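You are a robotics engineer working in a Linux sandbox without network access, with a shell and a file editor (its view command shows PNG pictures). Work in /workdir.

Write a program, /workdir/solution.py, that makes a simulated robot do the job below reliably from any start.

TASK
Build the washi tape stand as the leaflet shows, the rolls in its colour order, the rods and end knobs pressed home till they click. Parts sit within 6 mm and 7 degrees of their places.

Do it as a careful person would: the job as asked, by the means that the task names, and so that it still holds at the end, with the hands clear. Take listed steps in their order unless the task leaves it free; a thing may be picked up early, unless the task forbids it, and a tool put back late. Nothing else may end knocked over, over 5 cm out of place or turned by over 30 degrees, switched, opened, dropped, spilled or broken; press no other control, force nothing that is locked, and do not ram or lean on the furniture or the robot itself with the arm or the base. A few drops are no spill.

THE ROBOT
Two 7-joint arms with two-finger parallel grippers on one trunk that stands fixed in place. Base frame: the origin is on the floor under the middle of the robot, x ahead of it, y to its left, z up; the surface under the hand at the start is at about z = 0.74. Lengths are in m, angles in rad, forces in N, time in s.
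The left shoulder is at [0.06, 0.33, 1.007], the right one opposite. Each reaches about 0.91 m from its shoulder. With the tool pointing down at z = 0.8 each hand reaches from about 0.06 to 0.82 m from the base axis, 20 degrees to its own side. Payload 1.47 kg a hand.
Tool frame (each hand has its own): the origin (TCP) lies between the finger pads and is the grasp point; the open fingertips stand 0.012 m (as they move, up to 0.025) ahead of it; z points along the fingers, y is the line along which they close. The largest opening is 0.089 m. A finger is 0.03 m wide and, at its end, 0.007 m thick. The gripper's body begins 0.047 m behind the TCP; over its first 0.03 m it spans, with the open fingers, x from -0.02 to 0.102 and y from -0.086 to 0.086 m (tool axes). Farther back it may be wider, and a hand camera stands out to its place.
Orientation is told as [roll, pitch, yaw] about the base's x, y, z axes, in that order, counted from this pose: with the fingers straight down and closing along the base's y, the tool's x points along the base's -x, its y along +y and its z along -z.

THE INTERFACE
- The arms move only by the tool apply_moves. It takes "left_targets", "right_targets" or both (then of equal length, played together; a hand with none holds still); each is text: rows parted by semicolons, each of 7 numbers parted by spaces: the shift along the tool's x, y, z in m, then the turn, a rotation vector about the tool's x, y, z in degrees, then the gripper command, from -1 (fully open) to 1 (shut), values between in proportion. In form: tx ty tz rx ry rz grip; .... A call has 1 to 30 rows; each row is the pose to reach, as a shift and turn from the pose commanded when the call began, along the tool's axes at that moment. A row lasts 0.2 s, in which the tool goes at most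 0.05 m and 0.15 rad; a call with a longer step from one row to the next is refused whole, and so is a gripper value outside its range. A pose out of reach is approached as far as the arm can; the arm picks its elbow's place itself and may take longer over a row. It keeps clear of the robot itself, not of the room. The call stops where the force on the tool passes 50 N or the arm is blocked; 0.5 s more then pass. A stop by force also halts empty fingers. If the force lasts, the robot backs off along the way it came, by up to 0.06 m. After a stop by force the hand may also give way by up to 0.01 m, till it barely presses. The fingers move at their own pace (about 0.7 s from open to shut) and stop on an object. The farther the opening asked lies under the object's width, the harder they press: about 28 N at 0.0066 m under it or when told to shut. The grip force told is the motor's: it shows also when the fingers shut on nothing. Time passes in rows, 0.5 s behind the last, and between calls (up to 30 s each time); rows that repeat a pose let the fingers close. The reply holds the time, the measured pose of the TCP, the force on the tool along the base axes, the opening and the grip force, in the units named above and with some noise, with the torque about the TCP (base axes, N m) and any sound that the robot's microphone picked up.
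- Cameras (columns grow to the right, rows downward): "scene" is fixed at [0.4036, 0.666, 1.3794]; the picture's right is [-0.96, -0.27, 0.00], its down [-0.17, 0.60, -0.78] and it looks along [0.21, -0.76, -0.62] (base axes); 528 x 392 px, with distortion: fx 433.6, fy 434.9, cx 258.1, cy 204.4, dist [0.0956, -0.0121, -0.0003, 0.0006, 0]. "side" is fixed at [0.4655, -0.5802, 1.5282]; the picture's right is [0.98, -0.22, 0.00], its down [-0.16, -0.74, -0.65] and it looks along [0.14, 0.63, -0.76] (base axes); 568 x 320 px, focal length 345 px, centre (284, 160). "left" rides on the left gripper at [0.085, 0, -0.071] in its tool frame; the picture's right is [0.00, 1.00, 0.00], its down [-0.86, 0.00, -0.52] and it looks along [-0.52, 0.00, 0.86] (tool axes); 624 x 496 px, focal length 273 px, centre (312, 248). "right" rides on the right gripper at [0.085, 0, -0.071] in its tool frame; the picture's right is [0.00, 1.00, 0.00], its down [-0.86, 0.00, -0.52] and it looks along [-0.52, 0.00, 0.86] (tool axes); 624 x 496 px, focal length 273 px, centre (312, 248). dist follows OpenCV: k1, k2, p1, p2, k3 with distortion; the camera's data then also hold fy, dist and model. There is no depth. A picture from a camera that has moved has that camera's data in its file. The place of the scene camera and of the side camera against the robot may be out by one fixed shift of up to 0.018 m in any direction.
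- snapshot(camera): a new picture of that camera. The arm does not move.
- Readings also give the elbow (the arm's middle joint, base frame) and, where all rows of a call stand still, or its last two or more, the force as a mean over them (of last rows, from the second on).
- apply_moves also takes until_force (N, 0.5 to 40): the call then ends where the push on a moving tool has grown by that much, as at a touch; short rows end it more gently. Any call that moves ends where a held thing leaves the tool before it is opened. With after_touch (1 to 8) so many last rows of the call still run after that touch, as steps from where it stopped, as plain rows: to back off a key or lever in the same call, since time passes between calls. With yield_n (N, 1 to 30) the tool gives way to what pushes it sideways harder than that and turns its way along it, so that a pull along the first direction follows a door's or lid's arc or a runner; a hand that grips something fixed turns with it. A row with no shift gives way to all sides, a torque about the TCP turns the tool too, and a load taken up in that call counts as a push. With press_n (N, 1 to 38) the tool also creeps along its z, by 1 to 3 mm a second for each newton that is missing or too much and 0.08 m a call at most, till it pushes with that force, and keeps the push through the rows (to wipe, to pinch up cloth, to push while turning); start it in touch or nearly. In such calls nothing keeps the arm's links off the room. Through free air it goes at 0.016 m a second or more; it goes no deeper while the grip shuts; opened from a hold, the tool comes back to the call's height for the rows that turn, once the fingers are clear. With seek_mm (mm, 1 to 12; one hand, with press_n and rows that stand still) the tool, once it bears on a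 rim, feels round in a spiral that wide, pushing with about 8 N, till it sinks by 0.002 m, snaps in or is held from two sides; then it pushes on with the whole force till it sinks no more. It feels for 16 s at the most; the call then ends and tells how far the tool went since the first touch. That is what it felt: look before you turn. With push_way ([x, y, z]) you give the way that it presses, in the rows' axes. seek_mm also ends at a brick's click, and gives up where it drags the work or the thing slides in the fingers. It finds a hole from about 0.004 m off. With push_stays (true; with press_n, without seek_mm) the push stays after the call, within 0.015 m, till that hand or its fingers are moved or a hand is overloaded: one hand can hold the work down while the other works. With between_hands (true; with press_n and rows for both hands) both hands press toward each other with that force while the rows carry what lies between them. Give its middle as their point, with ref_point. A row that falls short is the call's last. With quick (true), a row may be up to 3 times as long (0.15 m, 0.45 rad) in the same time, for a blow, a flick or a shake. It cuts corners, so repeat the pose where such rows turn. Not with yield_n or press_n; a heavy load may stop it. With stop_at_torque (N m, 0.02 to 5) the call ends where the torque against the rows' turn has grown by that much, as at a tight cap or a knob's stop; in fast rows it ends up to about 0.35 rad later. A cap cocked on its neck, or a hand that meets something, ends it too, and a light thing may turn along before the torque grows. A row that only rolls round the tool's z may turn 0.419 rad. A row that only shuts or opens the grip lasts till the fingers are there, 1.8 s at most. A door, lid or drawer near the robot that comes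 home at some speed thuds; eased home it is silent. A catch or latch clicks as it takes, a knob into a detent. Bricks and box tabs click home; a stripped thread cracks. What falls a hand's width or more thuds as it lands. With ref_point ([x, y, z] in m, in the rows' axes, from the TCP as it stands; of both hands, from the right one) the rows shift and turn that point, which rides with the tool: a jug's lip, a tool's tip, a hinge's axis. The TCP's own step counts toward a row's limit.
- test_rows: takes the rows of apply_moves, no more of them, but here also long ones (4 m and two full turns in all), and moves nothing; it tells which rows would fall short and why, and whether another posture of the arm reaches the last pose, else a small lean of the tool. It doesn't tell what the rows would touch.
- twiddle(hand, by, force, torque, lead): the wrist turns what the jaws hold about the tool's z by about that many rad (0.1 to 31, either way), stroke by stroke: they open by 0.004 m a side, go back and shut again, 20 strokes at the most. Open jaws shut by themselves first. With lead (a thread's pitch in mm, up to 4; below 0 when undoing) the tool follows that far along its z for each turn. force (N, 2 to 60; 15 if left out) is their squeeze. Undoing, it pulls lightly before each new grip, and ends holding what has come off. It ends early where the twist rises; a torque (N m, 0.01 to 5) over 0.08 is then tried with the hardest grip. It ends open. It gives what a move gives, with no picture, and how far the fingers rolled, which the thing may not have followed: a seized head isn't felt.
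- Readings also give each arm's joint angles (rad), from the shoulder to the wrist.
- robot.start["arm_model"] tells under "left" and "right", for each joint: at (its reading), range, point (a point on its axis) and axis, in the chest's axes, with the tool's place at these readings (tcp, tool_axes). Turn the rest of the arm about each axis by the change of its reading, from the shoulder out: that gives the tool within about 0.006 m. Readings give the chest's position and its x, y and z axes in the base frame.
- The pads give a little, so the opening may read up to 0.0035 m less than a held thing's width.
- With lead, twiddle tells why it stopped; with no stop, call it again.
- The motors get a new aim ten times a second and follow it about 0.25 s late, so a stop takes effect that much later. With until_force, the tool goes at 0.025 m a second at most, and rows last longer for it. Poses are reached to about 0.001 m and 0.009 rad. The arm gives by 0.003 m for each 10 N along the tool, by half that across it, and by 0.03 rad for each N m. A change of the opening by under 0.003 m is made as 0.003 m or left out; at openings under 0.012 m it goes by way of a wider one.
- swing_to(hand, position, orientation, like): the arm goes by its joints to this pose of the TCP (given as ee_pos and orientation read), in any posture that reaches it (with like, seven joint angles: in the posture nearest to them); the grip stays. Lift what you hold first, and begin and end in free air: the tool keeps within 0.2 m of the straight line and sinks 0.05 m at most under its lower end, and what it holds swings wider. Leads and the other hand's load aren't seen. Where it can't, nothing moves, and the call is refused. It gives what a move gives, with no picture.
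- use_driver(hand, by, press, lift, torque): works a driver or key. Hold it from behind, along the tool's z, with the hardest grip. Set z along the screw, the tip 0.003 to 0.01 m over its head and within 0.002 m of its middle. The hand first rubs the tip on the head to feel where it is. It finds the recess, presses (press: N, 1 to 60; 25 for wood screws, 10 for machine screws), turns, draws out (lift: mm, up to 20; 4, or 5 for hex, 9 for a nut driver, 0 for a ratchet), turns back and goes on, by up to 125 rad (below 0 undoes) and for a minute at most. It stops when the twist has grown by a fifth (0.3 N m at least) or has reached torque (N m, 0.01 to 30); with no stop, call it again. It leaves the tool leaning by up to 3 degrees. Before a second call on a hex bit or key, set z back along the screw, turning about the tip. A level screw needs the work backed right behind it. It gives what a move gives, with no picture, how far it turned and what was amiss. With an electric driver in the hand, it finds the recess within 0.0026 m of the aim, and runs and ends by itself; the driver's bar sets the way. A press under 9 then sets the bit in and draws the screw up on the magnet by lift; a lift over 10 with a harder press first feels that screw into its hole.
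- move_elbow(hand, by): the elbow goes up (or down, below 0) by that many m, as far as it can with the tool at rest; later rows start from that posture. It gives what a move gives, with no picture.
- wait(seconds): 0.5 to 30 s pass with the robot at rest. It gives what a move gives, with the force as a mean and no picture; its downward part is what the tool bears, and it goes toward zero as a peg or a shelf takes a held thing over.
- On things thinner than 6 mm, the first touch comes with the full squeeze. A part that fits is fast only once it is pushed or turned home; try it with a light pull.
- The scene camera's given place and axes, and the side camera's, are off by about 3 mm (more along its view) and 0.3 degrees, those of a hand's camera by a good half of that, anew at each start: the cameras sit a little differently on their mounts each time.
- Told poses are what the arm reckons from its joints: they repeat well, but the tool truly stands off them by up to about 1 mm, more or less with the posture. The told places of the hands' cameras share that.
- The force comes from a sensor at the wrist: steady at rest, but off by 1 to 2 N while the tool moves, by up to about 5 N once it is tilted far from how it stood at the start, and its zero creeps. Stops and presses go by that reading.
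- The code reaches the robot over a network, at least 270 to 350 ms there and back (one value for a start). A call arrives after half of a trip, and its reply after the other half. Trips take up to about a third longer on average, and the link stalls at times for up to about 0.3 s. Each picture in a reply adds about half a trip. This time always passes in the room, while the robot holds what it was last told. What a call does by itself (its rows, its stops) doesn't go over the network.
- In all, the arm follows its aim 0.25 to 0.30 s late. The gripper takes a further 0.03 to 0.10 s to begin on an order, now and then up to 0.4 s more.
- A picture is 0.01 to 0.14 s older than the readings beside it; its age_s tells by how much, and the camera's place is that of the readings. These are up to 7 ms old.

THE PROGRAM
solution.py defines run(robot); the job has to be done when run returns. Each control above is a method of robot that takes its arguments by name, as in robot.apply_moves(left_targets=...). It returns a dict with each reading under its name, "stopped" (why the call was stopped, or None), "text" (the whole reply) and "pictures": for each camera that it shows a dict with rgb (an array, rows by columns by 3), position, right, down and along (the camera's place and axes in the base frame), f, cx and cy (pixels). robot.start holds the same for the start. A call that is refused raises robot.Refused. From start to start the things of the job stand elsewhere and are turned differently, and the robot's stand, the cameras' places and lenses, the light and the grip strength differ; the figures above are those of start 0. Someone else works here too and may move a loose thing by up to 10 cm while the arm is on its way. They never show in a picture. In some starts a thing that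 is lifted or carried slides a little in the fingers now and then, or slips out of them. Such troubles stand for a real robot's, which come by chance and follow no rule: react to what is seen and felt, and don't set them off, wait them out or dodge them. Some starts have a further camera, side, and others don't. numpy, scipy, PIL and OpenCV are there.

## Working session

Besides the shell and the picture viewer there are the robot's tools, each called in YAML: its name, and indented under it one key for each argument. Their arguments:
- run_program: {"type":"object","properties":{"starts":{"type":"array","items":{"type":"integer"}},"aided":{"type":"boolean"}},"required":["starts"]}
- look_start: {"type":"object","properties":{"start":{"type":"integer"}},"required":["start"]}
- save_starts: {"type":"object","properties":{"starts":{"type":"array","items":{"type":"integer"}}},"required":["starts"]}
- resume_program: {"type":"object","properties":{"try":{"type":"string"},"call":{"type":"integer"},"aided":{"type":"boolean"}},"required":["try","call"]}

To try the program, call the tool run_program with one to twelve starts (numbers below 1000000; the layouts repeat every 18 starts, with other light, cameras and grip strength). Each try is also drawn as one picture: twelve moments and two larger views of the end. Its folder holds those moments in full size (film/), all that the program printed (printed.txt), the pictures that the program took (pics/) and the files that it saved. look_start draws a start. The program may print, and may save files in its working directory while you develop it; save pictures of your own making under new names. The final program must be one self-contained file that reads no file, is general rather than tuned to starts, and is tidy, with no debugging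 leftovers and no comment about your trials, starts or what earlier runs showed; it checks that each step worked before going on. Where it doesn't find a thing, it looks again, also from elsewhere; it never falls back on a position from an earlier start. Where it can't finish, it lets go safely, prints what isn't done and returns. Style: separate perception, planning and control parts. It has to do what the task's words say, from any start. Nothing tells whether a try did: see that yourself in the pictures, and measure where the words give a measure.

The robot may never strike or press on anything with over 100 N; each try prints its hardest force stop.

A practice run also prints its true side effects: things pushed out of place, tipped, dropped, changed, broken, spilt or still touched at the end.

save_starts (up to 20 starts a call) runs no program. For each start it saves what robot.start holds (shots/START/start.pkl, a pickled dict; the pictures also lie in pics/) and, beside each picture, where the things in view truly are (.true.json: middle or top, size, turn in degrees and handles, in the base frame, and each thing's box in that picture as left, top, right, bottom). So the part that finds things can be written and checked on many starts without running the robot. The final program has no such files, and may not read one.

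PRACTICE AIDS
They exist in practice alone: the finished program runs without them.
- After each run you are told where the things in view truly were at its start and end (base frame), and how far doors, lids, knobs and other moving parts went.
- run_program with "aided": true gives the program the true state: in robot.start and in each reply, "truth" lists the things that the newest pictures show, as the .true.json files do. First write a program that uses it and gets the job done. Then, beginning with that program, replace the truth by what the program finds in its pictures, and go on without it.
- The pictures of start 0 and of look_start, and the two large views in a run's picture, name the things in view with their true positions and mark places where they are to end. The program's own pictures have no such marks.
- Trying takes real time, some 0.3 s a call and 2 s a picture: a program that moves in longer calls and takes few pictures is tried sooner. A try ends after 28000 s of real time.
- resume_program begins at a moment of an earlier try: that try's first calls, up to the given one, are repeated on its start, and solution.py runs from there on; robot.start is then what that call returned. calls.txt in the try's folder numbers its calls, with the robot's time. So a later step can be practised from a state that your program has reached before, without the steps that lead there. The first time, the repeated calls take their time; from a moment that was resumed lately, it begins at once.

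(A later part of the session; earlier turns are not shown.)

View /workdir/v/m_scene0.png

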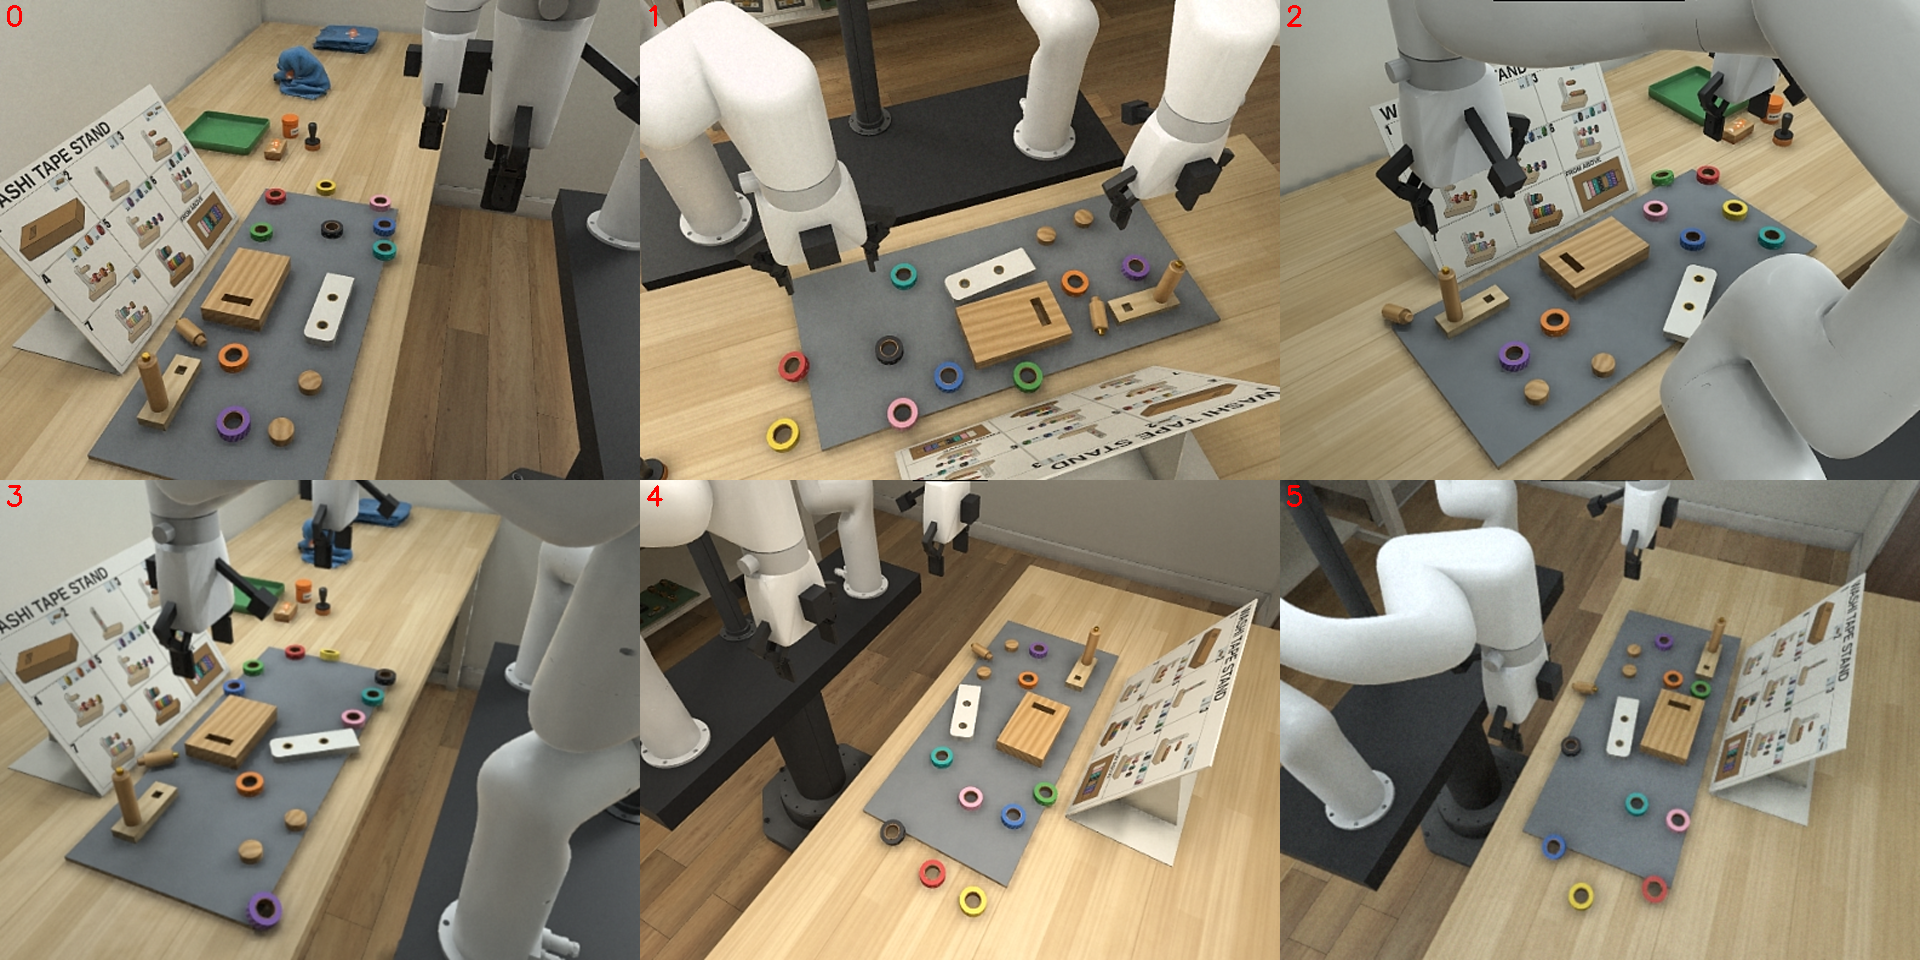

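View /workdir/v/m_scene1.png

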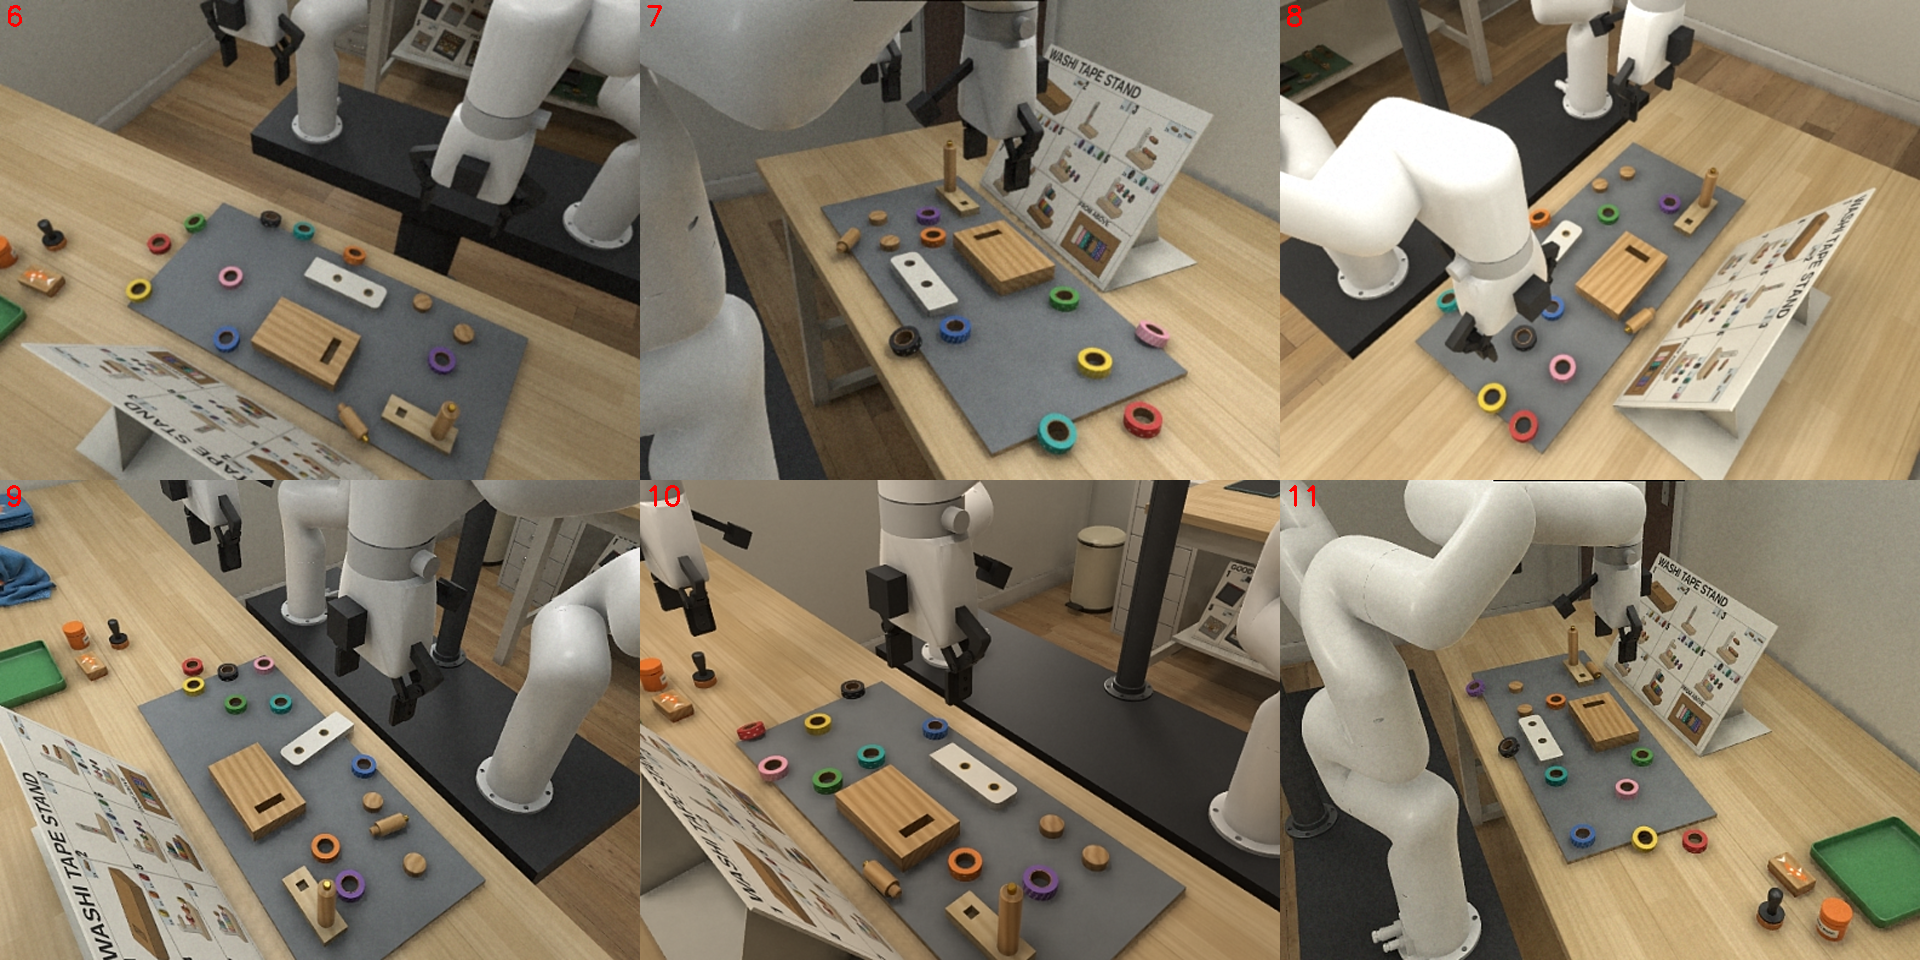

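View /workdir/v/m_scene2.png

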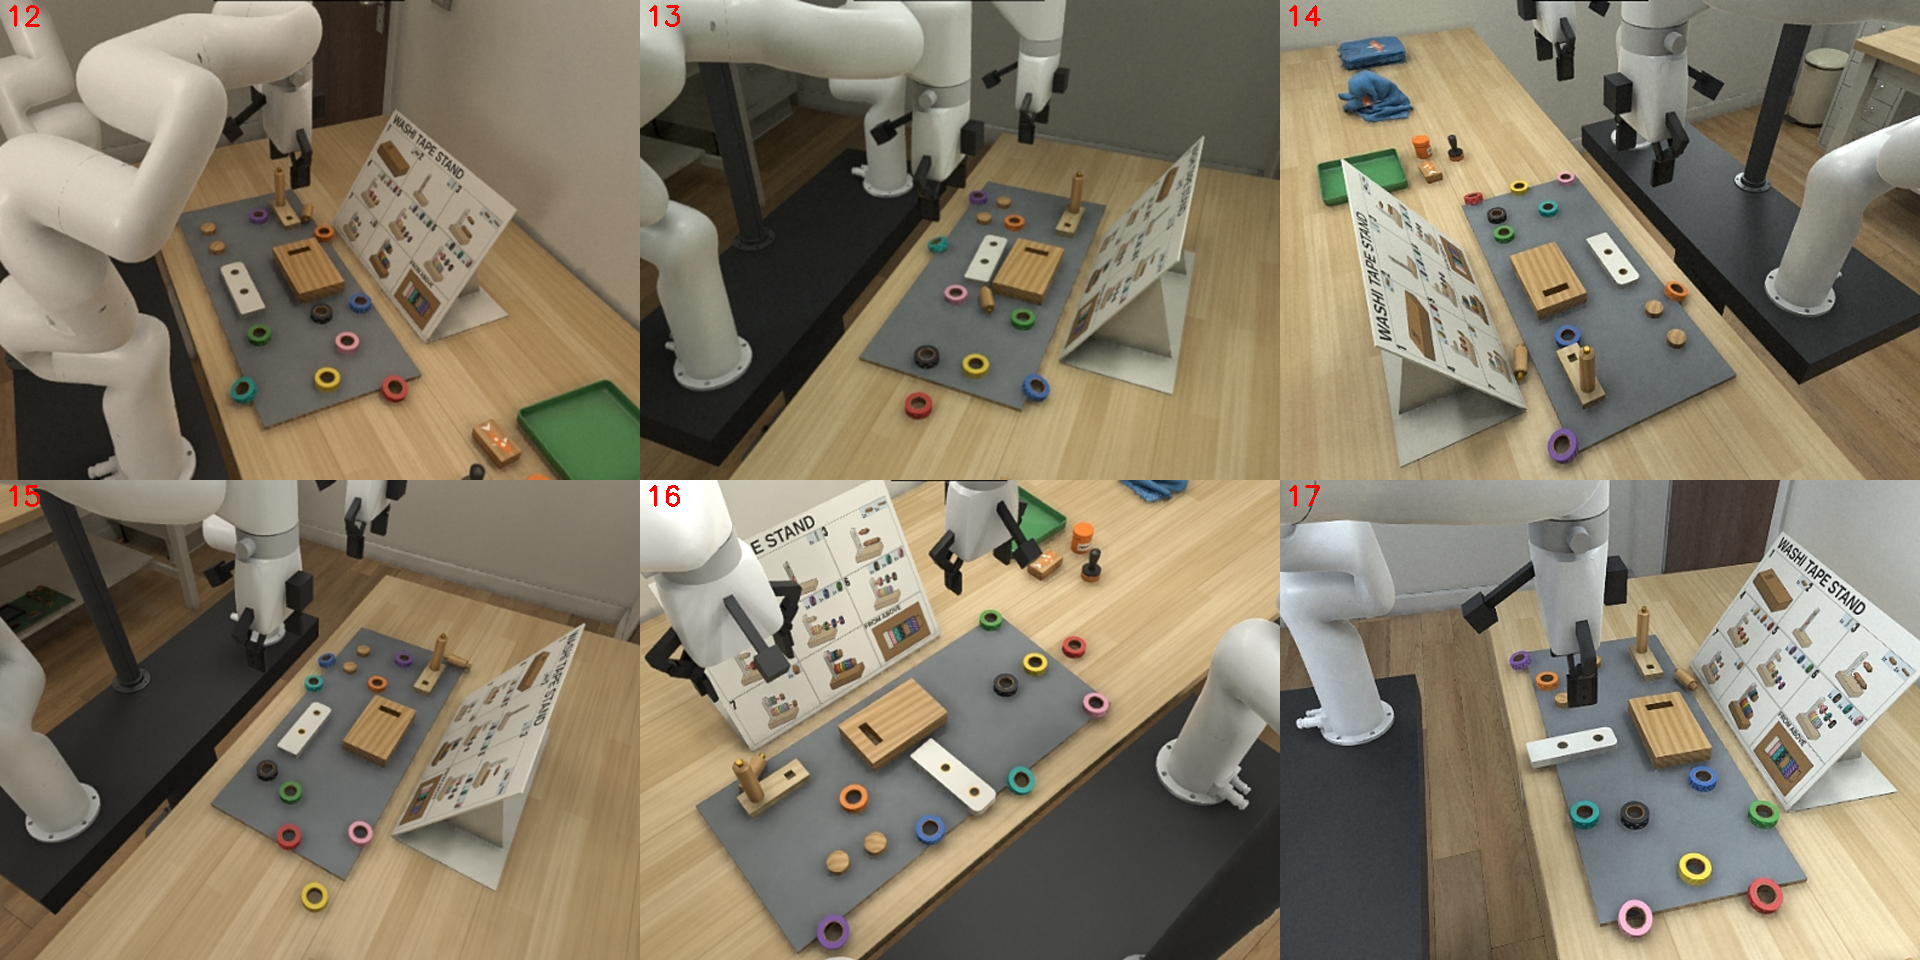

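```bash
cd /workdir; cat > truthlib.py <<'E'
import json,glob,pickle,numpy as np
def truth(i):
    T={}
    for f in sorted(glob.glob(f'/workdir/shots/{i}/pics/*.true.json')):
        for t in json.load(open(f))['things']:
            T[(t['name'],tuple(t['centre']))]=t
    return sorted(T.values(),key=lambda t:(t['name'],t['centre'][1]))
E
python3 -c "
from truthlib import *
for i in range(18):
    s=pickle.load(open(f'shots/{i}/start.pkl','rb'))
    print('==',i,s['left_ee_pos'],s['right_ee_pos'],s['chest position'], s['pictures']['left']['f'])
    for t in truth(i):
        if t['name']=='washi roll': continue
        print('  ',t['name'],t['centre'],t['size'] if i<2 else '',t['yaw'],t['tilt'],t['foot_top_z'],{k:v for k,v in t.items() if k not in ('name','centre','size','yaw','tilt','foot_top_z','box')} or '')
    print('   rolls',[ (tuple(t['centre']),t['tilt']) for t in truth(i) if t['name']=='washi roll'])
"
```

```text
== 0 [0.3554, 0.1636, 1.1057] [0.4394, -0.1447, 1.0003] [-0.0, -0.0001, 1.0069] 272.9
   end knob [0.545, 0.205, 0.757] [0.034, 0.034, 0.017] 90.0 0 [0.749, 0.766] 
   end knob [0.56, 0.289, 0.757] [0.034, 0.034, 0.017] -22.0 0 [0.749, 0.766] 
   long rod [0.73, 0.3, 0.809] [0.024, 0.024, 0.113] 90.0 0 [0.753, 0.866] 
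   project board [0.64, 0.05, 0.752] [0.66, 0.3, 0.025] -90.0 0 [0.74, 0.765] 
   short rod [0.751, 0.167, 0.761] [0.024, 0.024, 0.068] 149.0 90 [0.749, 0.773] 
   stand base [0.7, 0.05, 0.764] [0.16, 0.1, 0.031] -90.0 0 [0.749, 0.78] 
   upright [0.555, 0.051, 0.757] [0.152, 0.05, 0.016] -90.0 0 [0.749, 0.765] 
   rolls [((0.661, -0.32, 0.747), 0), ((0.53, -0.278, 0.756), 0), ((0.753, -0.242, 0.756), 0), ((0.507, -0.197, 0.756), 0), ((0.606, -0.161, 0.756), 0), ((0.494, -0.124, 0.756), 0), ((0.738, -0.114, 0.756), 0), ((0.668, 0.193, 0.756), 0), ((0.625, 0.295, 0.756), 0)]
== 1 [0.4579, 0.275, 1.0003] [0.4377, -0.1504, 1.0306] [0.0, 0.0001, 1.0069] 272.9
   end knob [0.301, 0.227, 0.757] [0.034, 0.034, 0.017] -76.0 0 [0.749, 0.766] 
   end knob [0.287, 0.307, 0.757] [0.034, 0.034, 0.017] 75.0 0 [0.749, 0.766] 
   long rod [0.48, 0.35, 0.809] [0.024, 0.024, 0.113] 90.0 0 [0.753, 0.866] 
   project board [0.39, 0.1, 0.752] [0.66, 0.3, 0.025] -90.0 0 [0.74, 0.765] 
   short rod [0.478, 0.24, 0.761] [0.024, 0.024, 0.068] 163.0 90 [0.749, 0.773] 
   stand base [0.45, 0.1, 0.764] [0.16, 0.1, 0.031] -90.0 0 [0.749, 0.78] 
   upright [0.348, 0.101, 0.757] [0.152, 0.05, 0.016] 96.0 0 [0.749, 0.765] 
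   rolls [((0.501, -0.277, 0.747), 0), ((0.403, -0.245, 0.753), 14), ((0.531, -0.106, 0.756), 0), ((0.426, -0.099, 0.756), 0), ((0.302, -0.04, 0.756), 0), ((0.499, -0.024, 0.756), 0), ((0.537, 0.091, 0.756), 0), ((0.408, 0.232, 0.756), 0), ((0.412, 0.344, 0.756), 0)]
== 2 [0.4533, 0.3604, 1.0659] [0.4534, -0.0929, 0.9966] [-0.0002, -0.0, 1.007] 272.9
   end knob [0.372, 0.229, 0.757]  -18.0 0 [0.749, 0.766] 
   end knob [0.395, 0.33, 0.757]  90.0 0 [0.749, 0.766] 
   long rod [0.58, 0.35, 0.809]  90.0 0 [0.753, 0.866] 
   project board [0.49, 0.1, 0.752]  -90.0 0 [0.74, 0.765] 
   short rod [0.647, 0.414, 0.759]  9.0 110 [0.736, 0.783] 
   stand base [0.55, 0.1, 0.764]  -90.0 0 [0.749, 0.78] 
   upright [0.377, 0.044, 0.757]  120.0 0 [0.749, 0.765] 
   rolls [((0.597, -0.228, 0.756), 0), ((0.49, -0.185, 0.756), 0), ((0.398, -0.176, 0.756), 0), ((0.65, -0.156, 0.754), 17), ((0.329, -0.122, 0.754), 17), ((0.581, -0.071, 0.756), 0), ((0.482, -0.067, 0.756), 0), ((0.48, 0.235, 0.756), 0), ((0.466, 0.319, 0.756), 0)]
== 3 [0.4943, 0.238, 1.0105] [0.4468, -0.1203, 1.0293] [-0.0001, -0.0, 1.007] 272.9
   end knob [0.36, 0.25, 0.757]  -57.0 0 [0.749, 0.766] 
   end knob [0.395, 0.33, 0.757]  90.0 0 [0.749, 0.766] 
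   long rod [0.58, 0.35, 0.809]  90.0 0 [0.753, 0.866] 
   project board [0.49, 0.1, 0.752]  -90.0 0 [0.74, 0.765] 
   short rod [0.632, 0.214, 0.761]  -56.0 90 [0.749, 0.773] 
   stand base [0.55, 0.1, 0.764]  -90.0 0 [0.749, 0.78] 
   upright [0.4, 0.075, 0.757]  -145.0 0 [0.749, 0.765] 
   rolls [((0.493, -0.238, 0.754), 18), ((0.567, -0.215, 0.756), 0), ((0.35, -0.193, 0.756), 0), ((0.623, -0.119, 0.756), 0), ((0.352, -0.112, 0.756), 0), ((0.622, -0.033, 0.756), 0), ((0.363, -0.026, 0.756), 0), ((0.461, 0.207, 0.756), 0), ((0.335, 0.408, 0.755), 22)]
== 4 [0.4375, 0.1507, 1.0273] [0.4048, -0.2241, 1.0499] [-0.0001, -0.0, 1.0069] 272.9
   end knob [0.528, 0.158, 0.757]  -91.0 0 [0.749, 0.766] 
   end knob [0.545, 0.28, 0.757]  90.0 0 [0.749, 0.766] 
   long rod [0.73, 0.3, 0.809]  90.0 0 [0.753, 0.866] 
   project board [0.64, 0.05, 0.752]  -90.0 0 [0.74, 0.765] 
   short rod [0.491, 0.219, 0.761]  71.0 90 [0.749, 0.773] 
   stand base [0.7, 0.05, 0.764]  -90.0 0 [0.749, 0.78] 
   upright [0.548, 0.029, 0.757]  110.0 0 [0.749, 0.765] 
   rolls [((0.751, -0.329, 0.747), 0), ((0.669, -0.321, 0.747), 0), ((0.569, -0.292, 0.753), 16), ((0.661, -0.164, 0.756), 0), ((0.747, -0.159, 0.756), 0), ((0.565, -0.107, 0.756), 0), ((0.781, -0.085, 0.756), 0), ((0.63, 0.185, 0.756), 0), ((0.611, 0.296, 0.756), 0)]
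== 5 [0.4452, 0.2217, 1.0301] [0.4092, -0.2153, 1.0542] [-0.0001, 0.0001, 1.0069] 272.9
   end knob [0.46, 0.171, 0.757]  65.0 0 [0.749, 0.766] 
   end knob [0.45, 0.237, 0.757]  -55.0 0 [0.749, 0.766] 
   long rod [0.63, 0.3, 0.809]  90.0 0 [0.753, 0.866] 
   project board [0.54, 0.05, 0.752]  -90.0 0 [0.74, 0.765] 
   short rod [0.378, 0.086, 0.758]  -147.0 73 [0.734, 0.782] 
   stand base [0.6, 0.05, 0.764]  -90.0 0 [0.749, 0.78] 
   upright [0.498, 0.014, 0.757]  100.0 0 [0.749, 0.765] 
   rolls [((0.543, -0.352, 0.747), 0), ((0.662, -0.294, 0.753), 15), ((0.463, -0.288, 0.754), 19), ((0.668, -0.156, 0.756), 0), ((0.583, -0.152, 0.756), 0), ((0.409, -0.074, 0.756), 0), ((0.633, 0.175, 0.756), 0), ((0.565, 0.182, 0.756), 0), ((0.511, 0.291, 0.756), 0)]
== 6 [0.4494, 0.1109, 1.0377] [0.3795, -0.2646, 1.1011] [0.0002, 0.0, 1.0068] 272.9
   end knob [0.421, 0.094, 0.757]  7.0 0 [0.749, 0.766] 
   end knob [0.445, 0.18, 0.757]  90.0 0 [0.749, 0.766] 
   long rod [0.63, 0.2, 0.809]  90.0 0 [0.753, 0.866] 
   project board [0.54, -0.05, 0.752]  -90.0 0 [0.74, 0.765] 
   short rod [0.681, 0.082, 0.761]  -82.0 90 [0.749, 0.773] 
   stand base [0.6, -0.05, 0.764]  -90.0 0 [0.749, 0.78] 
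   upright [0.455, -0.049, 0.757]  -90.0 0 [0.749, 0.765] 
   rolls [((0.549, -0.423, 0.747), 0), ((0.472, -0.391, 0.753), 17), ((0.657, -0.376, 0.756), 0), ((0.385, -0.26, 0.755), 22), ((0.55, -0.245, 0.756), 0), ((0.378, -0.184, 0.753), 16), ((0.66, -0.176, 0.756), 0), ((0.383, -0.064, 0.755), 20), ((0.512, 0.164, 0.756), 0)]
== 7 [0.4433, 0.2369, 0.9961] [0.4361, -0.1542, 1.0182] [-0.0, 0.0001, 1.007] 272.9
   end knob [0.404, 0.134, 0.757]  -105.0 0 [0.749, 0.766] 
   end knob [0.418, 0.225, 0.757]  -133.0 0 [0.749, 0.766] 
   long rod [0.58, 0.25, 0.809]  90.0 0 [0.753, 0.866] 
   project board [0.49, 0.0, 0.752]  -90.0 0 [0.74, 0.765] 
   short rod [0.342, 0.168, 0.761]  -47.0 90 [0.749, 0.773] 
   stand base [0.55, 0.0, 0.764]  -90.0 0 [0.749, 0.78] 
   upright [0.405, 0.001, 0.757]  -90.0 0 [0.749, 0.765] 
   rolls [((0.53, -0.367, 0.747), 0), ((0.421, -0.342, 0.753), 16), ((0.533, -0.269, 0.756), 0), ((0.644, -0.256, 0.755), 23), ((0.58, -0.135, 0.756), 0), ((0.399, -0.124, 0.756), 0), ((0.327, -0.11, 0.753), 16), ((0.479, 0.116, 0.756), 0), ((0.504, 0.189, 0.756), 0)]
== 8 [0.3833, 0.0795, 1.0569] [0.4684, -0.322, 0.9986] [-0.0001, -0.0001, 1.007] 272.9
   end knob [0.27, 0.112, 0.757]  -70.0 0 [0.749, 0.766] 
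   end knob [0.295, 0.18, 0.757]  90.0 0 [0.749, 0.766] 
   long rod [0.48, 0.2, 0.809]  90.0 0 [0.753, 0.866] 
   project board [0.39, -0.05, 0.752]  -90.0 0 [0.74, 0.765] 
   short rod [0.531, -0.107, 0.761]  75.0 90 [0.749, 0.773] 
   stand base [0.45, -0.05, 0.764]  -90.0 0 [0.749, 0.78] 
   upright [0.306, -0.09, 0.757]  -85.0 0 [0.749, 0.765] 
   rolls [((0.493, -0.369, 0.756), 0), ((0.423, -0.368, 0.756), 0), ((0.23, -0.289, 0.754), 17), ((0.48, -0.26, 0.756), 0), ((0.39, -0.26, 0.756), 0), ((0.39, -0.185, 0.756), 0), ((0.227, -0.039, 0.753), 16), ((0.335, 0.057, 0.756), 0), ((0.42, 0.162, 0.756), 0)]
== 9 [0.3698, 0.2778, 1.0846] [0.3823, -0.0846, 1.0986] [-0.0, 0.0001, 1.0067] 272.9
   end knob [0.297, 0.23, 0.757]  74.0 0 [0.749, 0.766] 
   end knob [0.317, 0.355, 0.757]  65.0 0 [0.749, 0.766] 
   long rod [0.48, 0.35, 0.809]  90.0 0 [0.753, 0.866] 
   project board [0.39, 0.1, 0.752]  -90.0 0 [0.74, 0.765] 
   short rod [0.305, 0.282, 0.761]  -10.0 90 [0.749, 0.773] 
   stand base [0.45, 0.1, 0.764]  -90.0 0 [0.749, 0.78] 
   upright [0.293, 0.06, 0.757]  -170.0 0 [0.749, 0.765] 
   rolls [((0.394, -0.282, 0.747), 0), ((0.342, -0.213, 0.756), 0), ((0.423, -0.21, 0.756), 0), ((0.266, -0.188, 0.756), 0), ((0.376, -0.114, 0.756), 0), ((0.3, -0.063, 0.756), 0), ((0.261, 0.16, 0.756), 0), ((0.414, 0.256, 0.756), 0), ((0.42, 0.327, 0.756), 0)]
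== 10 [0.4538, 0.0882, 1.037] [0.5664, -0.2925, 1.0033] [0.0001, -0.0001, 1.0069] 272.9
   end knob [0.295, 0.155, 0.757]  90.0 0 [0.749, 0.766] 
   end knob [0.295, 0.23, 0.757]  90.0 0 [0.749, 0.766] 
   long rod [0.48, 0.25, 0.809]  90.0 0 [0.753, 0.866] 
   project board [0.39, 0.0, 0.752]  -90.0 0 [0.74, 0.765] 
   short rod [0.53, 0.076, 0.761]  75.0 90 [0.749, 0.773] 
   stand base [0.45, 0.0, 0.764]  -90.0 0 [0.749, 0.78] 
   upright [0.305, 0.001, 0.757]  -90.0 0 [0.749, 0.765] 
   rolls [((0.507, -0.335, 0.755), 22), ((0.307, -0.329, 0.756), 0), ((0.414, -0.274, 0.756), 0), ((0.527, -0.217, 0.756), 0), ((0.396, -0.14, 0.756), 0), ((0.48, -0.135, 0.756), 0), ((0.27, -0.13, 0.756), 0), ((0.432, 0.126, 0.756), 0), ((0.38, 0.21, 0.756), 0)]
== 11 [0.3473, 0.1812, 1.1053] [0.4497, -0.1096, 1.052] [0.0001, -0.0001, 1.007] 272.9
   end knob [0.359, 0.165, 0.757]  18.0 0 [0.749, 0.766] 
   end knob [0.369, 0.265, 0.757]  -172.0 0 [0.749, 0.766] 
   long rod [0.53, 0.3, 0.809]  90.0 0 [0.753, 0.866] 
   project board [0.44, 0.05, 0.752]  -90.0 0 [0.74, 0.765] 
   short rod [0.566, 0.257, 0.761]  15.0 90 [0.749, 0.773] 
   stand base [0.5, 0.05, 0.764]  -90.0 0 [0.749, 0.78] 
   upright [0.355, 0.051, 0.757]  -90.0 0 [0.749, 0.765] 
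   rolls [((0.517, -0.322, 0.747), 0), ((0.433, -0.289, 0.754), 18), ((0.334, -0.242, 0.756), 0), ((0.459, -0.162, 0.756), 0), ((0.53, -0.085, 0.756), 0), ((0.346, -0.073, 0.756), 0), ((0.287, 0.053, 0.756), 24), ((0.436, 0.171, 0.756), 0), ((0.281, 0.3, 0.754), 18)]
== 12 [0.4312, 0.1683, 1.0644] [0.3731, -0.1209, 1.0999] [0.0001, -0.0, 1.0071] 272.9
   end knob [0.295, 0.155, 0.757]  90.0 0 [0.749, 0.766] 
   end knob [0.295, 0.23, 0.757]  90.0 0 [0.749, 0.766] 
   long rod [0.48, 0.25, 0.809]  90.0 0 [0.753, 0.866] 
   project board [0.39, 0.0, 0.752]  -90.0 0 [0.74, 0.765] 
   short rod [0.53, 0.199, 0.761]  -90.0 90 [0.749, 0.773] 
   stand base [0.45, 0.0, 0.764]  -90.0 0 [0.749, 0.78] 
   upright [0.305, 0.001, 0.757]  -90.0 0 [0.749, 0.765] 
   rolls [((0.476, -0.344, 0.753), 15), ((0.374, -0.284, 0.756), 0), ((0.231, -0.248, 0.754), 18), ((0.443, -0.218, 0.756), 0), ((0.297, -0.135, 0.756), 0), ((0.513, -0.129, 0.756), 0), ((0.429, -0.126, 0.756), 0), ((0.536, 0.112, 0.756), 0), ((0.418, 0.233, 0.756), 0)]
== 13 [0.4494, 0.2349, 1.009] [0.4304, -0.1711, 1.077] [-0.0001, 0.0, 1.0069] 272.9
   end knob [0.345, 0.255, 0.757]  90.0 0 [0.749, 0.766] 
   end knob [0.365, 0.337, 0.757]  86.0 0 [0.749, 0.766] 
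   long rod [0.53, 0.35, 0.809]  90.0 0 [0.753, 0.866] 
   project board [0.44, 0.1, 0.752]  -90.0 0 [0.74, 0.765] 
   short rod [0.451, -0.014, 0.761]  29.0 90 [0.749, 0.773] 
   stand base [0.5, 0.1, 0.764]  -90.0 0 [0.749, 0.78] 
   upright [0.405, 0.11, 0.757]  -86.0 0 [0.749, 0.765] 
   rolls [((0.433, -0.286, 0.747), 0), ((0.404, -0.191, 0.756), 0), ((0.599, -0.183, 0.754), 18), ((0.491, -0.179, 0.756), 0), ((0.53, -0.035, 0.756), 0), ((0.388, -0.019, 0.756), 0), ((0.287, 0.123, 0.756), 24), ((0.415, 0.264, 0.756), 0), ((0.301, 0.334, 0.756), 0)]
== 14 [0.392, 0.2474, 1.0923] [0.3787, -0.0992, 1.0952] [0.0001, 0.0001, 1.0071] 272.9
   end knob [0.345, 0.255, 0.757]  90.0 0 [0.749, 0.766] 
   end knob [0.345, 0.33, 0.757]  90.0 0 [0.749, 0.766] 
   long rod [0.53, 0.35, 0.809]  90.0 0 [0.753, 0.866] 
   project board [0.44, 0.1, 0.752]  -90.0 0 [0.74, 0.765] 
   short rod [0.61, 0.248, 0.752]  -19.0 90 [0.738, 0.766] 
   stand base [0.5, 0.1, 0.764]  -90.0 0 [0.749, 0.78] 
   upright [0.355, 0.101, 0.757]  -90.0 0 [0.749, 0.765] 
   rolls [((0.557, -0.238, 0.754), 19), ((0.444, -0.225, 0.756), 0), ((0.325, -0.21, 0.756), 0), ((0.527, -0.146, 0.756), 0), ((0.411, -0.116, 0.756), 0), ((0.533, -0.075, 0.756), 0), ((0.282, 0.233, 0.754), 18), ((0.518, 0.243, 0.756), 0), ((0.601, 0.415, 0.754), 17)]
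== 15 [0.3754, 0.2706, 1.1042] [0.3877, -0.0544, 1.0917] [0.0001, 0.0001, 1.0071] 272.9
   end knob [0.345, 0.305, 0.757]  90.0 0 [0.749, 0.766] 
   end knob [0.345, 0.38, 0.757]  90.0 0 [0.749, 0.766] 
   long rod [0.53, 0.4, 0.809]  90.0 0 [0.753, 0.866] 
   project board [0.44, 0.15, 0.752]  -90.0 0 [0.74, 0.765] 
   short rod [0.57, 0.456, 0.761]  -60.0 90 [0.749, 0.773] 
   stand base [0.5, 0.15, 0.764]  -90.0 0 [0.749, 0.78] 
   upright [0.355, 0.074, 0.757]  -91.0 0 [0.749, 0.765] 
   rolls [((0.559, -0.232, 0.747), 0), ((0.465, -0.165, 0.756), 0), ((0.575, -0.092, 0.756), 0), ((0.416, -0.083, 0.756), 0), ((0.345, -0.062, 0.756), 0), ((0.295, 0.21, 0.756), 0), ((0.43, 0.285, 0.756), 0), ((0.28, 0.303, 0.754), 17), ((0.449, 0.401, 0.756), 0)]
== 16 [0.4159, 0.2031, 1.095] [0.4309, -0.1685, 1.0188] [-0.0001, -0.0002, 1.0071] 272.9
   end knob [0.295, 0.155, 0.757]  90.0 0 [0.749, 0.766] 
   end knob [0.307, 0.215, 0.757]  109.0 0 [0.749, 0.766] 
   long rod [0.48, 0.25, 0.809]  90.0 0 [0.753, 0.866] 
   project board [0.39, 0.0, 0.752]  -90.0 0 [0.74, 0.765] 
   short rod [0.527, 0.232, 0.761]  119.0 90 [0.749, 0.773] 
   stand base [0.45, 0.0, 0.764]  -90.0 0 [0.749, 0.78] 
   upright [0.308, -0.012, 0.757]  5.0 0 [0.749, 0.765] 
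   rolls [((0.376, -0.378, 0.747), 0), ((0.528, -0.3, 0.756), 0), ((0.253, -0.299, 0.756), 0), ((0.39, -0.285, 0.756), 0), ((0.39, -0.21, 0.756), 0), ((0.23, -0.092, 0.754), 17), ((0.258, 0.077, 0.756), 0), ((0.38, 0.135, 0.756), 0), ((0.229, 0.277, 0.754), 17)]
== 17 [0.4667, 0.4398, 1.0263] [0.3872, -0.059, 1.068] [0.0002, -0.0001, 1.0069] 272.9
   end knob [0.438, 0.286, 0.757]  -174.0 0 [0.749, 0.766] 
   end knob [0.524, 0.397, 0.757]  -43.0 0 [0.749, 0.766] 
   long rod [0.63, 0.4, 0.809]  90.0 0 [0.753, 0.866] 
   project board [0.54, 0.15, 0.752]  -90.0 0 [0.74, 0.765] 
   short rod [0.687, 0.287, 0.761]  13.0 90 [0.747, 0.775] 
   stand base [0.6, 0.15, 0.764]  -90.0 0 [0.749, 0.78] 
   upright [0.425, 0.153, 0.757]  -177.0 0 [0.749, 0.765] 
   rolls [((0.617, -0.194, 0.753), 15), ((0.436, -0.187, 0.755), 20), ((0.54, -0.135, 0.756), 0), ((0.679, -0.066, 0.756), 0), ((0.487, -0.021, 0.756), 0), ((0.412, -0.002, 0.756), 0), ((0.618, 0.026, 0.756), 0), ((0.419, 0.354, 0.756), 0), ((0.378, 0.444, 0.753), 16)]
```

look_start:
  start: 2

```text
time: 0.0
left_ee_pos: [0.4533, 0.3604, 1.0659]
left_orientation: [0.0, 0.0, 0.002]
left_ft_force: [0.0, 0.0, 0.0]
left_torque: [0.0, 0.0, 0.0]
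left_opening: 0.0887
left_gripper_force: 0.1
left_joint angles: [-1.192, -0.51, 0.874, 2.035, 0.387, 1.459, 2.71]
left_elbow: [0.0552, 0.2101, 1.2792]
right_ee_pos: [0.4534, -0.0929, 0.9966]
right_orientation: [0.0, 0.0, 0.0]
right_ft_force: [0.0, 0.0, 0.0]
right_torque: [0.0, 0.0, 0.0]
right_opening: 0.0887
right_gripper_force: 0.0
right_joint angles: [0.442, -0.052, 0.099, 2.014, 0.005, 1.18, -2.604]
right_elbow: [0.0911, -0.31, 1.302]
chest position: [-0.0002, -0.0, 1.007]
chest axes: [[1.0, 0.0004, 0.0], [-0.0004, 1.0, 0.0], [0.0, 0.0, 1.0]]
pictures: runs/002_start2/pics/000_scene.png, runs/002_start2/pics/000_right.png, runs/002_start2/pics/000_left.png, runs/002_start2/pics/000_side.png
```

View /workdir/runs/002_start2/pics/000_scene.png

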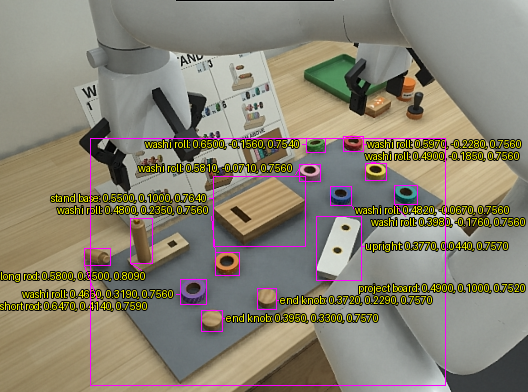

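```bash
cd /workdir; ls -R runs; python3 -c "
import pickle
for i in range(18):
    s=pickle.load(open(f'shots/{i}/start.pkl','rb'))
    print(i,s['left_joint angles'],s['right_joint angles'],s['left_orientation'],s['right_orientation'])
"
```

```text
runs:
002_start2

runs/002_start2:
pics

runs/002_start2/pics:
000_left.json
000_left.png
000_right.json
000_right.png
000_scene.json
000_scene.png
000_side.json
000_side.png
0 [1.03, -0.504, -0.377, 2.079, -0.18, 1.539, -2.44] [1.457, -0.302, -0.904, 2.129, -0.253, 1.215, -2.477] [0.0, 0.0, 0.0] [0.0, 0.0, 0.002]
1 [1.534, -0.723, -1.098, 2.159, -0.641, 1.405, -2.456] [1.429, -0.333, -0.86, 2.068, -0.26, 1.304, -2.475] [0.0, 0.0, 0.0] [0.0, 0.0, 0.0]
2 [-1.192, -0.51, 0.874, 2.035, 0.387, 1.459, 2.71] [0.442, -0.052, 0.099, 2.014, 0.005, 1.18, -2.604] [0.0, 0.0, 0.002] [0.0, 0.0, 0.0]
3 [0.616, -0.119, -0.387, 2.037, -0.049, 1.216, -2.894] [0.726, -0.134, -0.215, 2.004, -0.03, 1.269, -2.621] [0.0, 0.0, 0.0] [0.0, 0.0, 0.002]
4 [0.698, -0.209, -0.232, 2.084, -0.051, 1.264, -2.655] [1.353, -0.641, -0.789, 2.173, -0.442, 1.463, -2.417] [0.0, 0.002, 0.002] [-0.002, 0.0, 0.0]
5 [1.279, -0.429, -0.845, 2.122, -0.326, 1.328, -2.578] [1.372, -0.609, -0.796, 2.145, -0.426, 1.459, -2.421] [0.0, 0.0, 0.0] [-0.002, -0.002, 0.005]
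6 [0.574, -0.108, -0.059, 1.957, -0.007, 1.295, -2.623] [1.297, -0.761, -0.695, 2.1, -0.459, 1.665, -2.435] [0.002, 0.002, 0.0] [-0.002, 0.0, 0.002]
7 [1.37, -0.518, -0.956, 2.215, -0.438, 1.272, -2.525] [1.452, -0.356, -0.888, 2.107, -0.286, 1.276, -2.461] [0.0, 0.0, 0.0] [0.0, 0.0, 0.0]
8 [0.749, -0.239, -0.079, 2.032, -0.019, 1.347, -2.464] [1.283, -0.539, -1.061, 2.161, -0.483, 1.299, -2.712] [0.0, 0.0, 0.0] [0.0, 0.0, 0.0]
9 [0.885, -0.658, -0.492, 2.197, -0.293, 1.545, -2.651] [0.752, -0.243, -0.087, 1.918, -0.021, 1.468, -2.471] [0.0, 0.0, -0.002] [0.0, 0.0, 0.0]
10 [0.503, -0.056, 0.047, 1.904, 0.003, 1.295, -2.594] [1.991, -0.749, -1.497, 1.761, -0.754, 1.48, -2.538] [0.0, 0.002, 0.0] [-0.002, -0.002, 0.0]
11 [0.906, -0.545, -0.304, 2.119, -0.155, 1.548, -2.494] [0.604, -0.11, -0.084, 1.916, -0.01, 1.333, -2.62] [0.0, 0.0, 0.0] [0.0, -0.002, 0.002]
12 [1.21, -0.339, -0.674, 2.021, -0.213, 1.393, -2.541] [1.077, -0.372, -0.389, 1.998, -0.138, 1.489, -2.417] [0.0, 0.0, -0.002] [0.002, -0.001, 0.0]
13 [1.346, -0.475, -0.937, 2.168, -0.391, 1.29, -2.562] [1.468, -0.436, -0.852, 1.983, -0.326, 1.463, -2.44] [-0.002, 0.0, 0.0] [0.0, -0.002, 0.0]
14 [1.449, -0.782, -0.777, 2.086, -0.518, 1.656, -2.347] [0.805, -0.286, -0.148, 1.965, -0.042, 1.461, -2.475] [-0.001, -0.002, 0.005] [-0.002, 0.0, 0.0]
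15 [1.447, -0.881, -0.733, 2.089, -0.555, 1.754, -2.327] [0.634, -0.168, 0.059, 1.864, 0.01, 1.447, -2.452] [0.0, -0.002, 0.002] [-0.002, 0.0, 0.002]
16 [1.395, -0.534, -0.782, 1.995, -0.367, 1.545, -2.445] [1.368, -0.384, -0.827, 2.14, -0.293, 1.283, -2.477] [0.0, 0.0, 0.0] [0.0, 0.0, 0.0]
17 [-1.477, -0.435, 1.03, 2.063, 0.379, 1.326, 2.555] [0.613, -0.185, 0.072, 1.948, 0.014, 1.379, -2.461] [0.004, -0.002, -0.002] [0.0, 0.0, 0.0]
```

```bash
cd /workdir; cat > solution.py <<'E'
import numpy as np, cv2, pickle
from scipy.spatial.transform import Rotation as Rot
R0=np.diag([-1.,1,-1])
def ori2R(o): return Rot.from_euler('xyz',o).as_matrix()@R0
def R2ori(R): return Rot.from_matrix(R@R0).as_euler('xyz')
class A:
    def __init__(s,robot):
        s.r=robot; s.last=robot.start
    def pose(s,h): return np.array(s.last[h+'_ee_pos']),ori2R(s.last[h+'_orientation'])
    def move(s,h,p,R,g=-1,**kw):
        p0,Rc=s.pose(h)
        d=Rc.T@(np.array(p)-p0); rv=Rot.from_matrix(Rc.T@R).as_rotvec()
        n=int(max(1,np.ceil(np.linalg.norm(d)/0.03),np.ceil(np.linalg.norm(rv)/0.12)))
        rows=[' '.join('%.5f'%v for v in [*(d*k/n),*np.degrees(rv*k/n),g]) for k in range(1,n+1)]
        rows+=[rows[-1]]
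        s.last=s.r.apply_moves(**{h+'_targets':'; '.join(rows)},**kw)
        print(s.last['text']); print(list(s.last['pictures']))
        return s.last
def run(robot):
    a=A(robot)
    T={t['name']:t for t in robot.start['truth']} if isinstance(robot.start['truth'],list) else None
    print(type(robot.start['truth']), dir(robot))
    b=np.array(T['stand base']['centre'])
    a.move('left',[0.35,0.42,1.05],ori2R([0,0,0]))
    k=0
    for (dx,dy,z,pit) in [(-0.05,0,0.98,-0.3),(0.02,0,0.98,-0.6),(0.06,0.06,1.0,-0.8),(0.06,-0.06,1.0,-0.8),(0.05,-0.06,0.93,-0.8),(0.05,0.06,0.93,-0.8)]:
        a.move('right',[b[0]+dx,b[1]+dy,z],ori2R([0,pit,0]))
        r=robot.snapshot(camera='right'); print(r.keys())
E
```

```text
(no output)
```

run_program:
  starts: [10]
  aided: true

```text
start 10: the program ran to its end; ended at 20 s after 13 calls; force stops 0; side effects: none; picture: runs/003_start10/film.png
truly, at the start (base frame, m): upright middle [0.305, 0.001, 0.757], turned -90.0 degrees; washi roll middle [0.507, -0.335, 0.755], turned -162.0 degrees; washi roll middle [0.432, 0.126, 0.756], turned 145.0 degrees; washi roll middle [0.414, -0.274, 0.756], turned 1.0 degrees; washi roll middle [0.48, -0.135, 0.756], turned 90.0 degrees; washi roll middle [0.27, -0.13, 0.756], turned -98.0 degrees; washi roll middle [0.38, 0.21, 0.756], turned 10.0 degrees; washi roll middle [0.527, -0.217, 0.756], turned -166.0 degrees; washi roll middle [0.396, -0.14, 0.756], turned -30.0 degrees; washi roll middle [0.307, -0.329, 0.756], turned 141.0 degrees; long rod middle [0.48, 0.25, 0.809], turned 90.0 degrees; end knob middle [0.295, 0.23, 0.757], turned 90.0 degrees; short rod middle [0.53, 0.076, 0.761], turned 75.0 degrees; end knob middle [0.295, 0.155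, 0.757], turned 90.0 degrees; stand base middle [0.45, 0.0, 0.764], turned -90.0 degrees; project board middle [0.39, 0.0, 0.752], turned -90.0 degrees
truly, at the end (base frame, m): upright middle [0.305, 0.001, 0.757], turned -90.0 degrees; washi roll middle [0.507, -0.335, 0.755], turned -162.0 degrees; washi roll middle [0.432, 0.126, 0.756], turned 145.0 degrees; washi roll middle [0.414, -0.274, 0.756], turned 1.0 degrees; washi roll middle [0.48, -0.135, 0.756], turned 90.0 degrees; washi roll middle [0.27, -0.13, 0.756], turned -98.0 degrees; washi roll middle [0.38, 0.21, 0.756], turned 10.0 degrees; washi roll middle [0.527, -0.217, 0.756], turned -166.0 degrees; washi roll middle [0.396, -0.14, 0.756], turned -30.0 degrees; washi roll middle [0.307, -0.329, 0.756], turned 141.0 degrees; long rod middle [0.48, 0.25, 0.809], turned 90.0 degrees; end knob middle [0.295, 0.23, 0.757], turned 90.0 degrees; short rod middle [0.53, 0.076, 0.761], turned 75.0 degrees; end knob middle [0.295, 0.155, 0.757], turned 90.0 degrees; stand base middle [0.45, 0.0, 0.764], turned -90.0 degrees; leaflet middle [0.671, 0.006, 0.873], turned -89.0 degrees
 0.4197, 1.0496]
left_orientation: [0.0, 0.0, 0.0]
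left_ft_force: [0.0, 0.2, 0.1]
left_torque: [-0.03, -0.01, 0.0]
left_opening: 0.0888
left_gripper_force: 0.1
left_joint angles: [0.564, -0.778, -0.595, 2.321, -0.405, 1.51, -3.002]
left_elbow: [-0.0721, 0.4481, 1.2461]
right_ee_pos: [0.5113, -0.0605, 1.0004]
right_orientation: [-0.005, -0.799, 0.01]
right_ft_force: [0.3, 0.6, 0.1]
right_torque: [-0.06, 0.04, -0.06]
right_opening: 0.0888
right_gripper_force: 0.0
right_joint angles: [2.717, 0.304, -2.154, 2.395, -0.663, 0.302, -1.943]
right_elbow: [0.023, -0.2651, 1.2947]
right joints allow a turn about the tool's z of: [6.283, -1.222]
chest position: [0.0001, -0.0001, 1.0069]
chest axes: [[1.0, -0.0001, 0.0], [0.0001, 1.0, 0.0], [0.0, 0.0, 1.0]]
[]
dict_keys(['stopped', 'text', 'taken', 'truth', 'pictures'])
time: 16.2
left_ee_pos: [0.3502, 0.4197, 1.0496]
left_orientation: [0.0, 0.0, 0.0]
left_ft_force: [-0.1, 0.2, 0.1]
left_torque: [-0.03, -0.02, 0.0]
left_opening: 0.0888
left_gripper_force: 0.0
left_joint angles: [0.564, -0.778, -0.595, 2.321, -0.405, 1.51, -3.002]
left_elbow: [-0.0721, 0.4481, 1.2461]
right_ee_pos: [0.4988, -0.06, 0.9292]
right_orientation: [0.0, -0.805, 0.002]
right_ft_force: [0.3, 0.5, 0.4]
right_torque: [-0.05, 0.07, -0.05]
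right_opening: 0.0888
right_gripper_force: 0.0
right_joint angles: [2.3, 0.36, -1.754, 2.459, -0.93, 0.129, -1.593]
right_elbow: [0.036, -0.2251, 1.285]
right joints allow a turn about the tool's z of: [6.283, -1.571]
chest position: [0.0001, -0.0001, 1.0069]
chest axes: [[1.0, 0.0, 0.0], [0.0, 1.0, 0.0], [0.0, 0.0, 1.0]]
[]
dict_keys(['stopped', 'text', 'taken', 'truth', 'pictures'])
time: 18.9
left_ee_pos: [0.3502, 0.4198, 1.0496]
left_orientation: [0.0, 0.0, 0.0]
left_ft_force: [0.0, 0.2, 0.1]
left_torque: [-0.03, 0.0, -0.01]
left_opening: 0.0888
left_gripper_force: 0.0
left_joint angles: [0.564, -0.778, -0.595, 2.321, -0.405, 1.51, -3.002]
left_elbow: [-0.0721, 0.4481, 1.2461]
right_ee_pos: [0.5012, 0.0594, 0.9311]
right_orientation: [0.003, -0.796, -0.007]
right_ft_force: [0.6, 0.3, 0.1]
right_torque: [-0.04, 0.07, -0.05]
right_opening: 0.0888
right_gripper_force: 0.1
right_joint angles: [1.897, 0.415, -1.143, 2.149, -0.688, 0.346, -1.644]
right_elbow: [0.0609, -0.1839, 1.2661]
right joints allow a turn about the tool's z of: [5.934, -1.571]
chest position: [0.0001, -0.0001, 1.0069]
chest axes: [[1.0, 0.0, 0.0], [0.0, 1.0, 0.0], [0.0, 0.0, 1.0]]
[]
dict_keys(['stopped', 'text', 'taken', 'truth', 'pictures'])
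```

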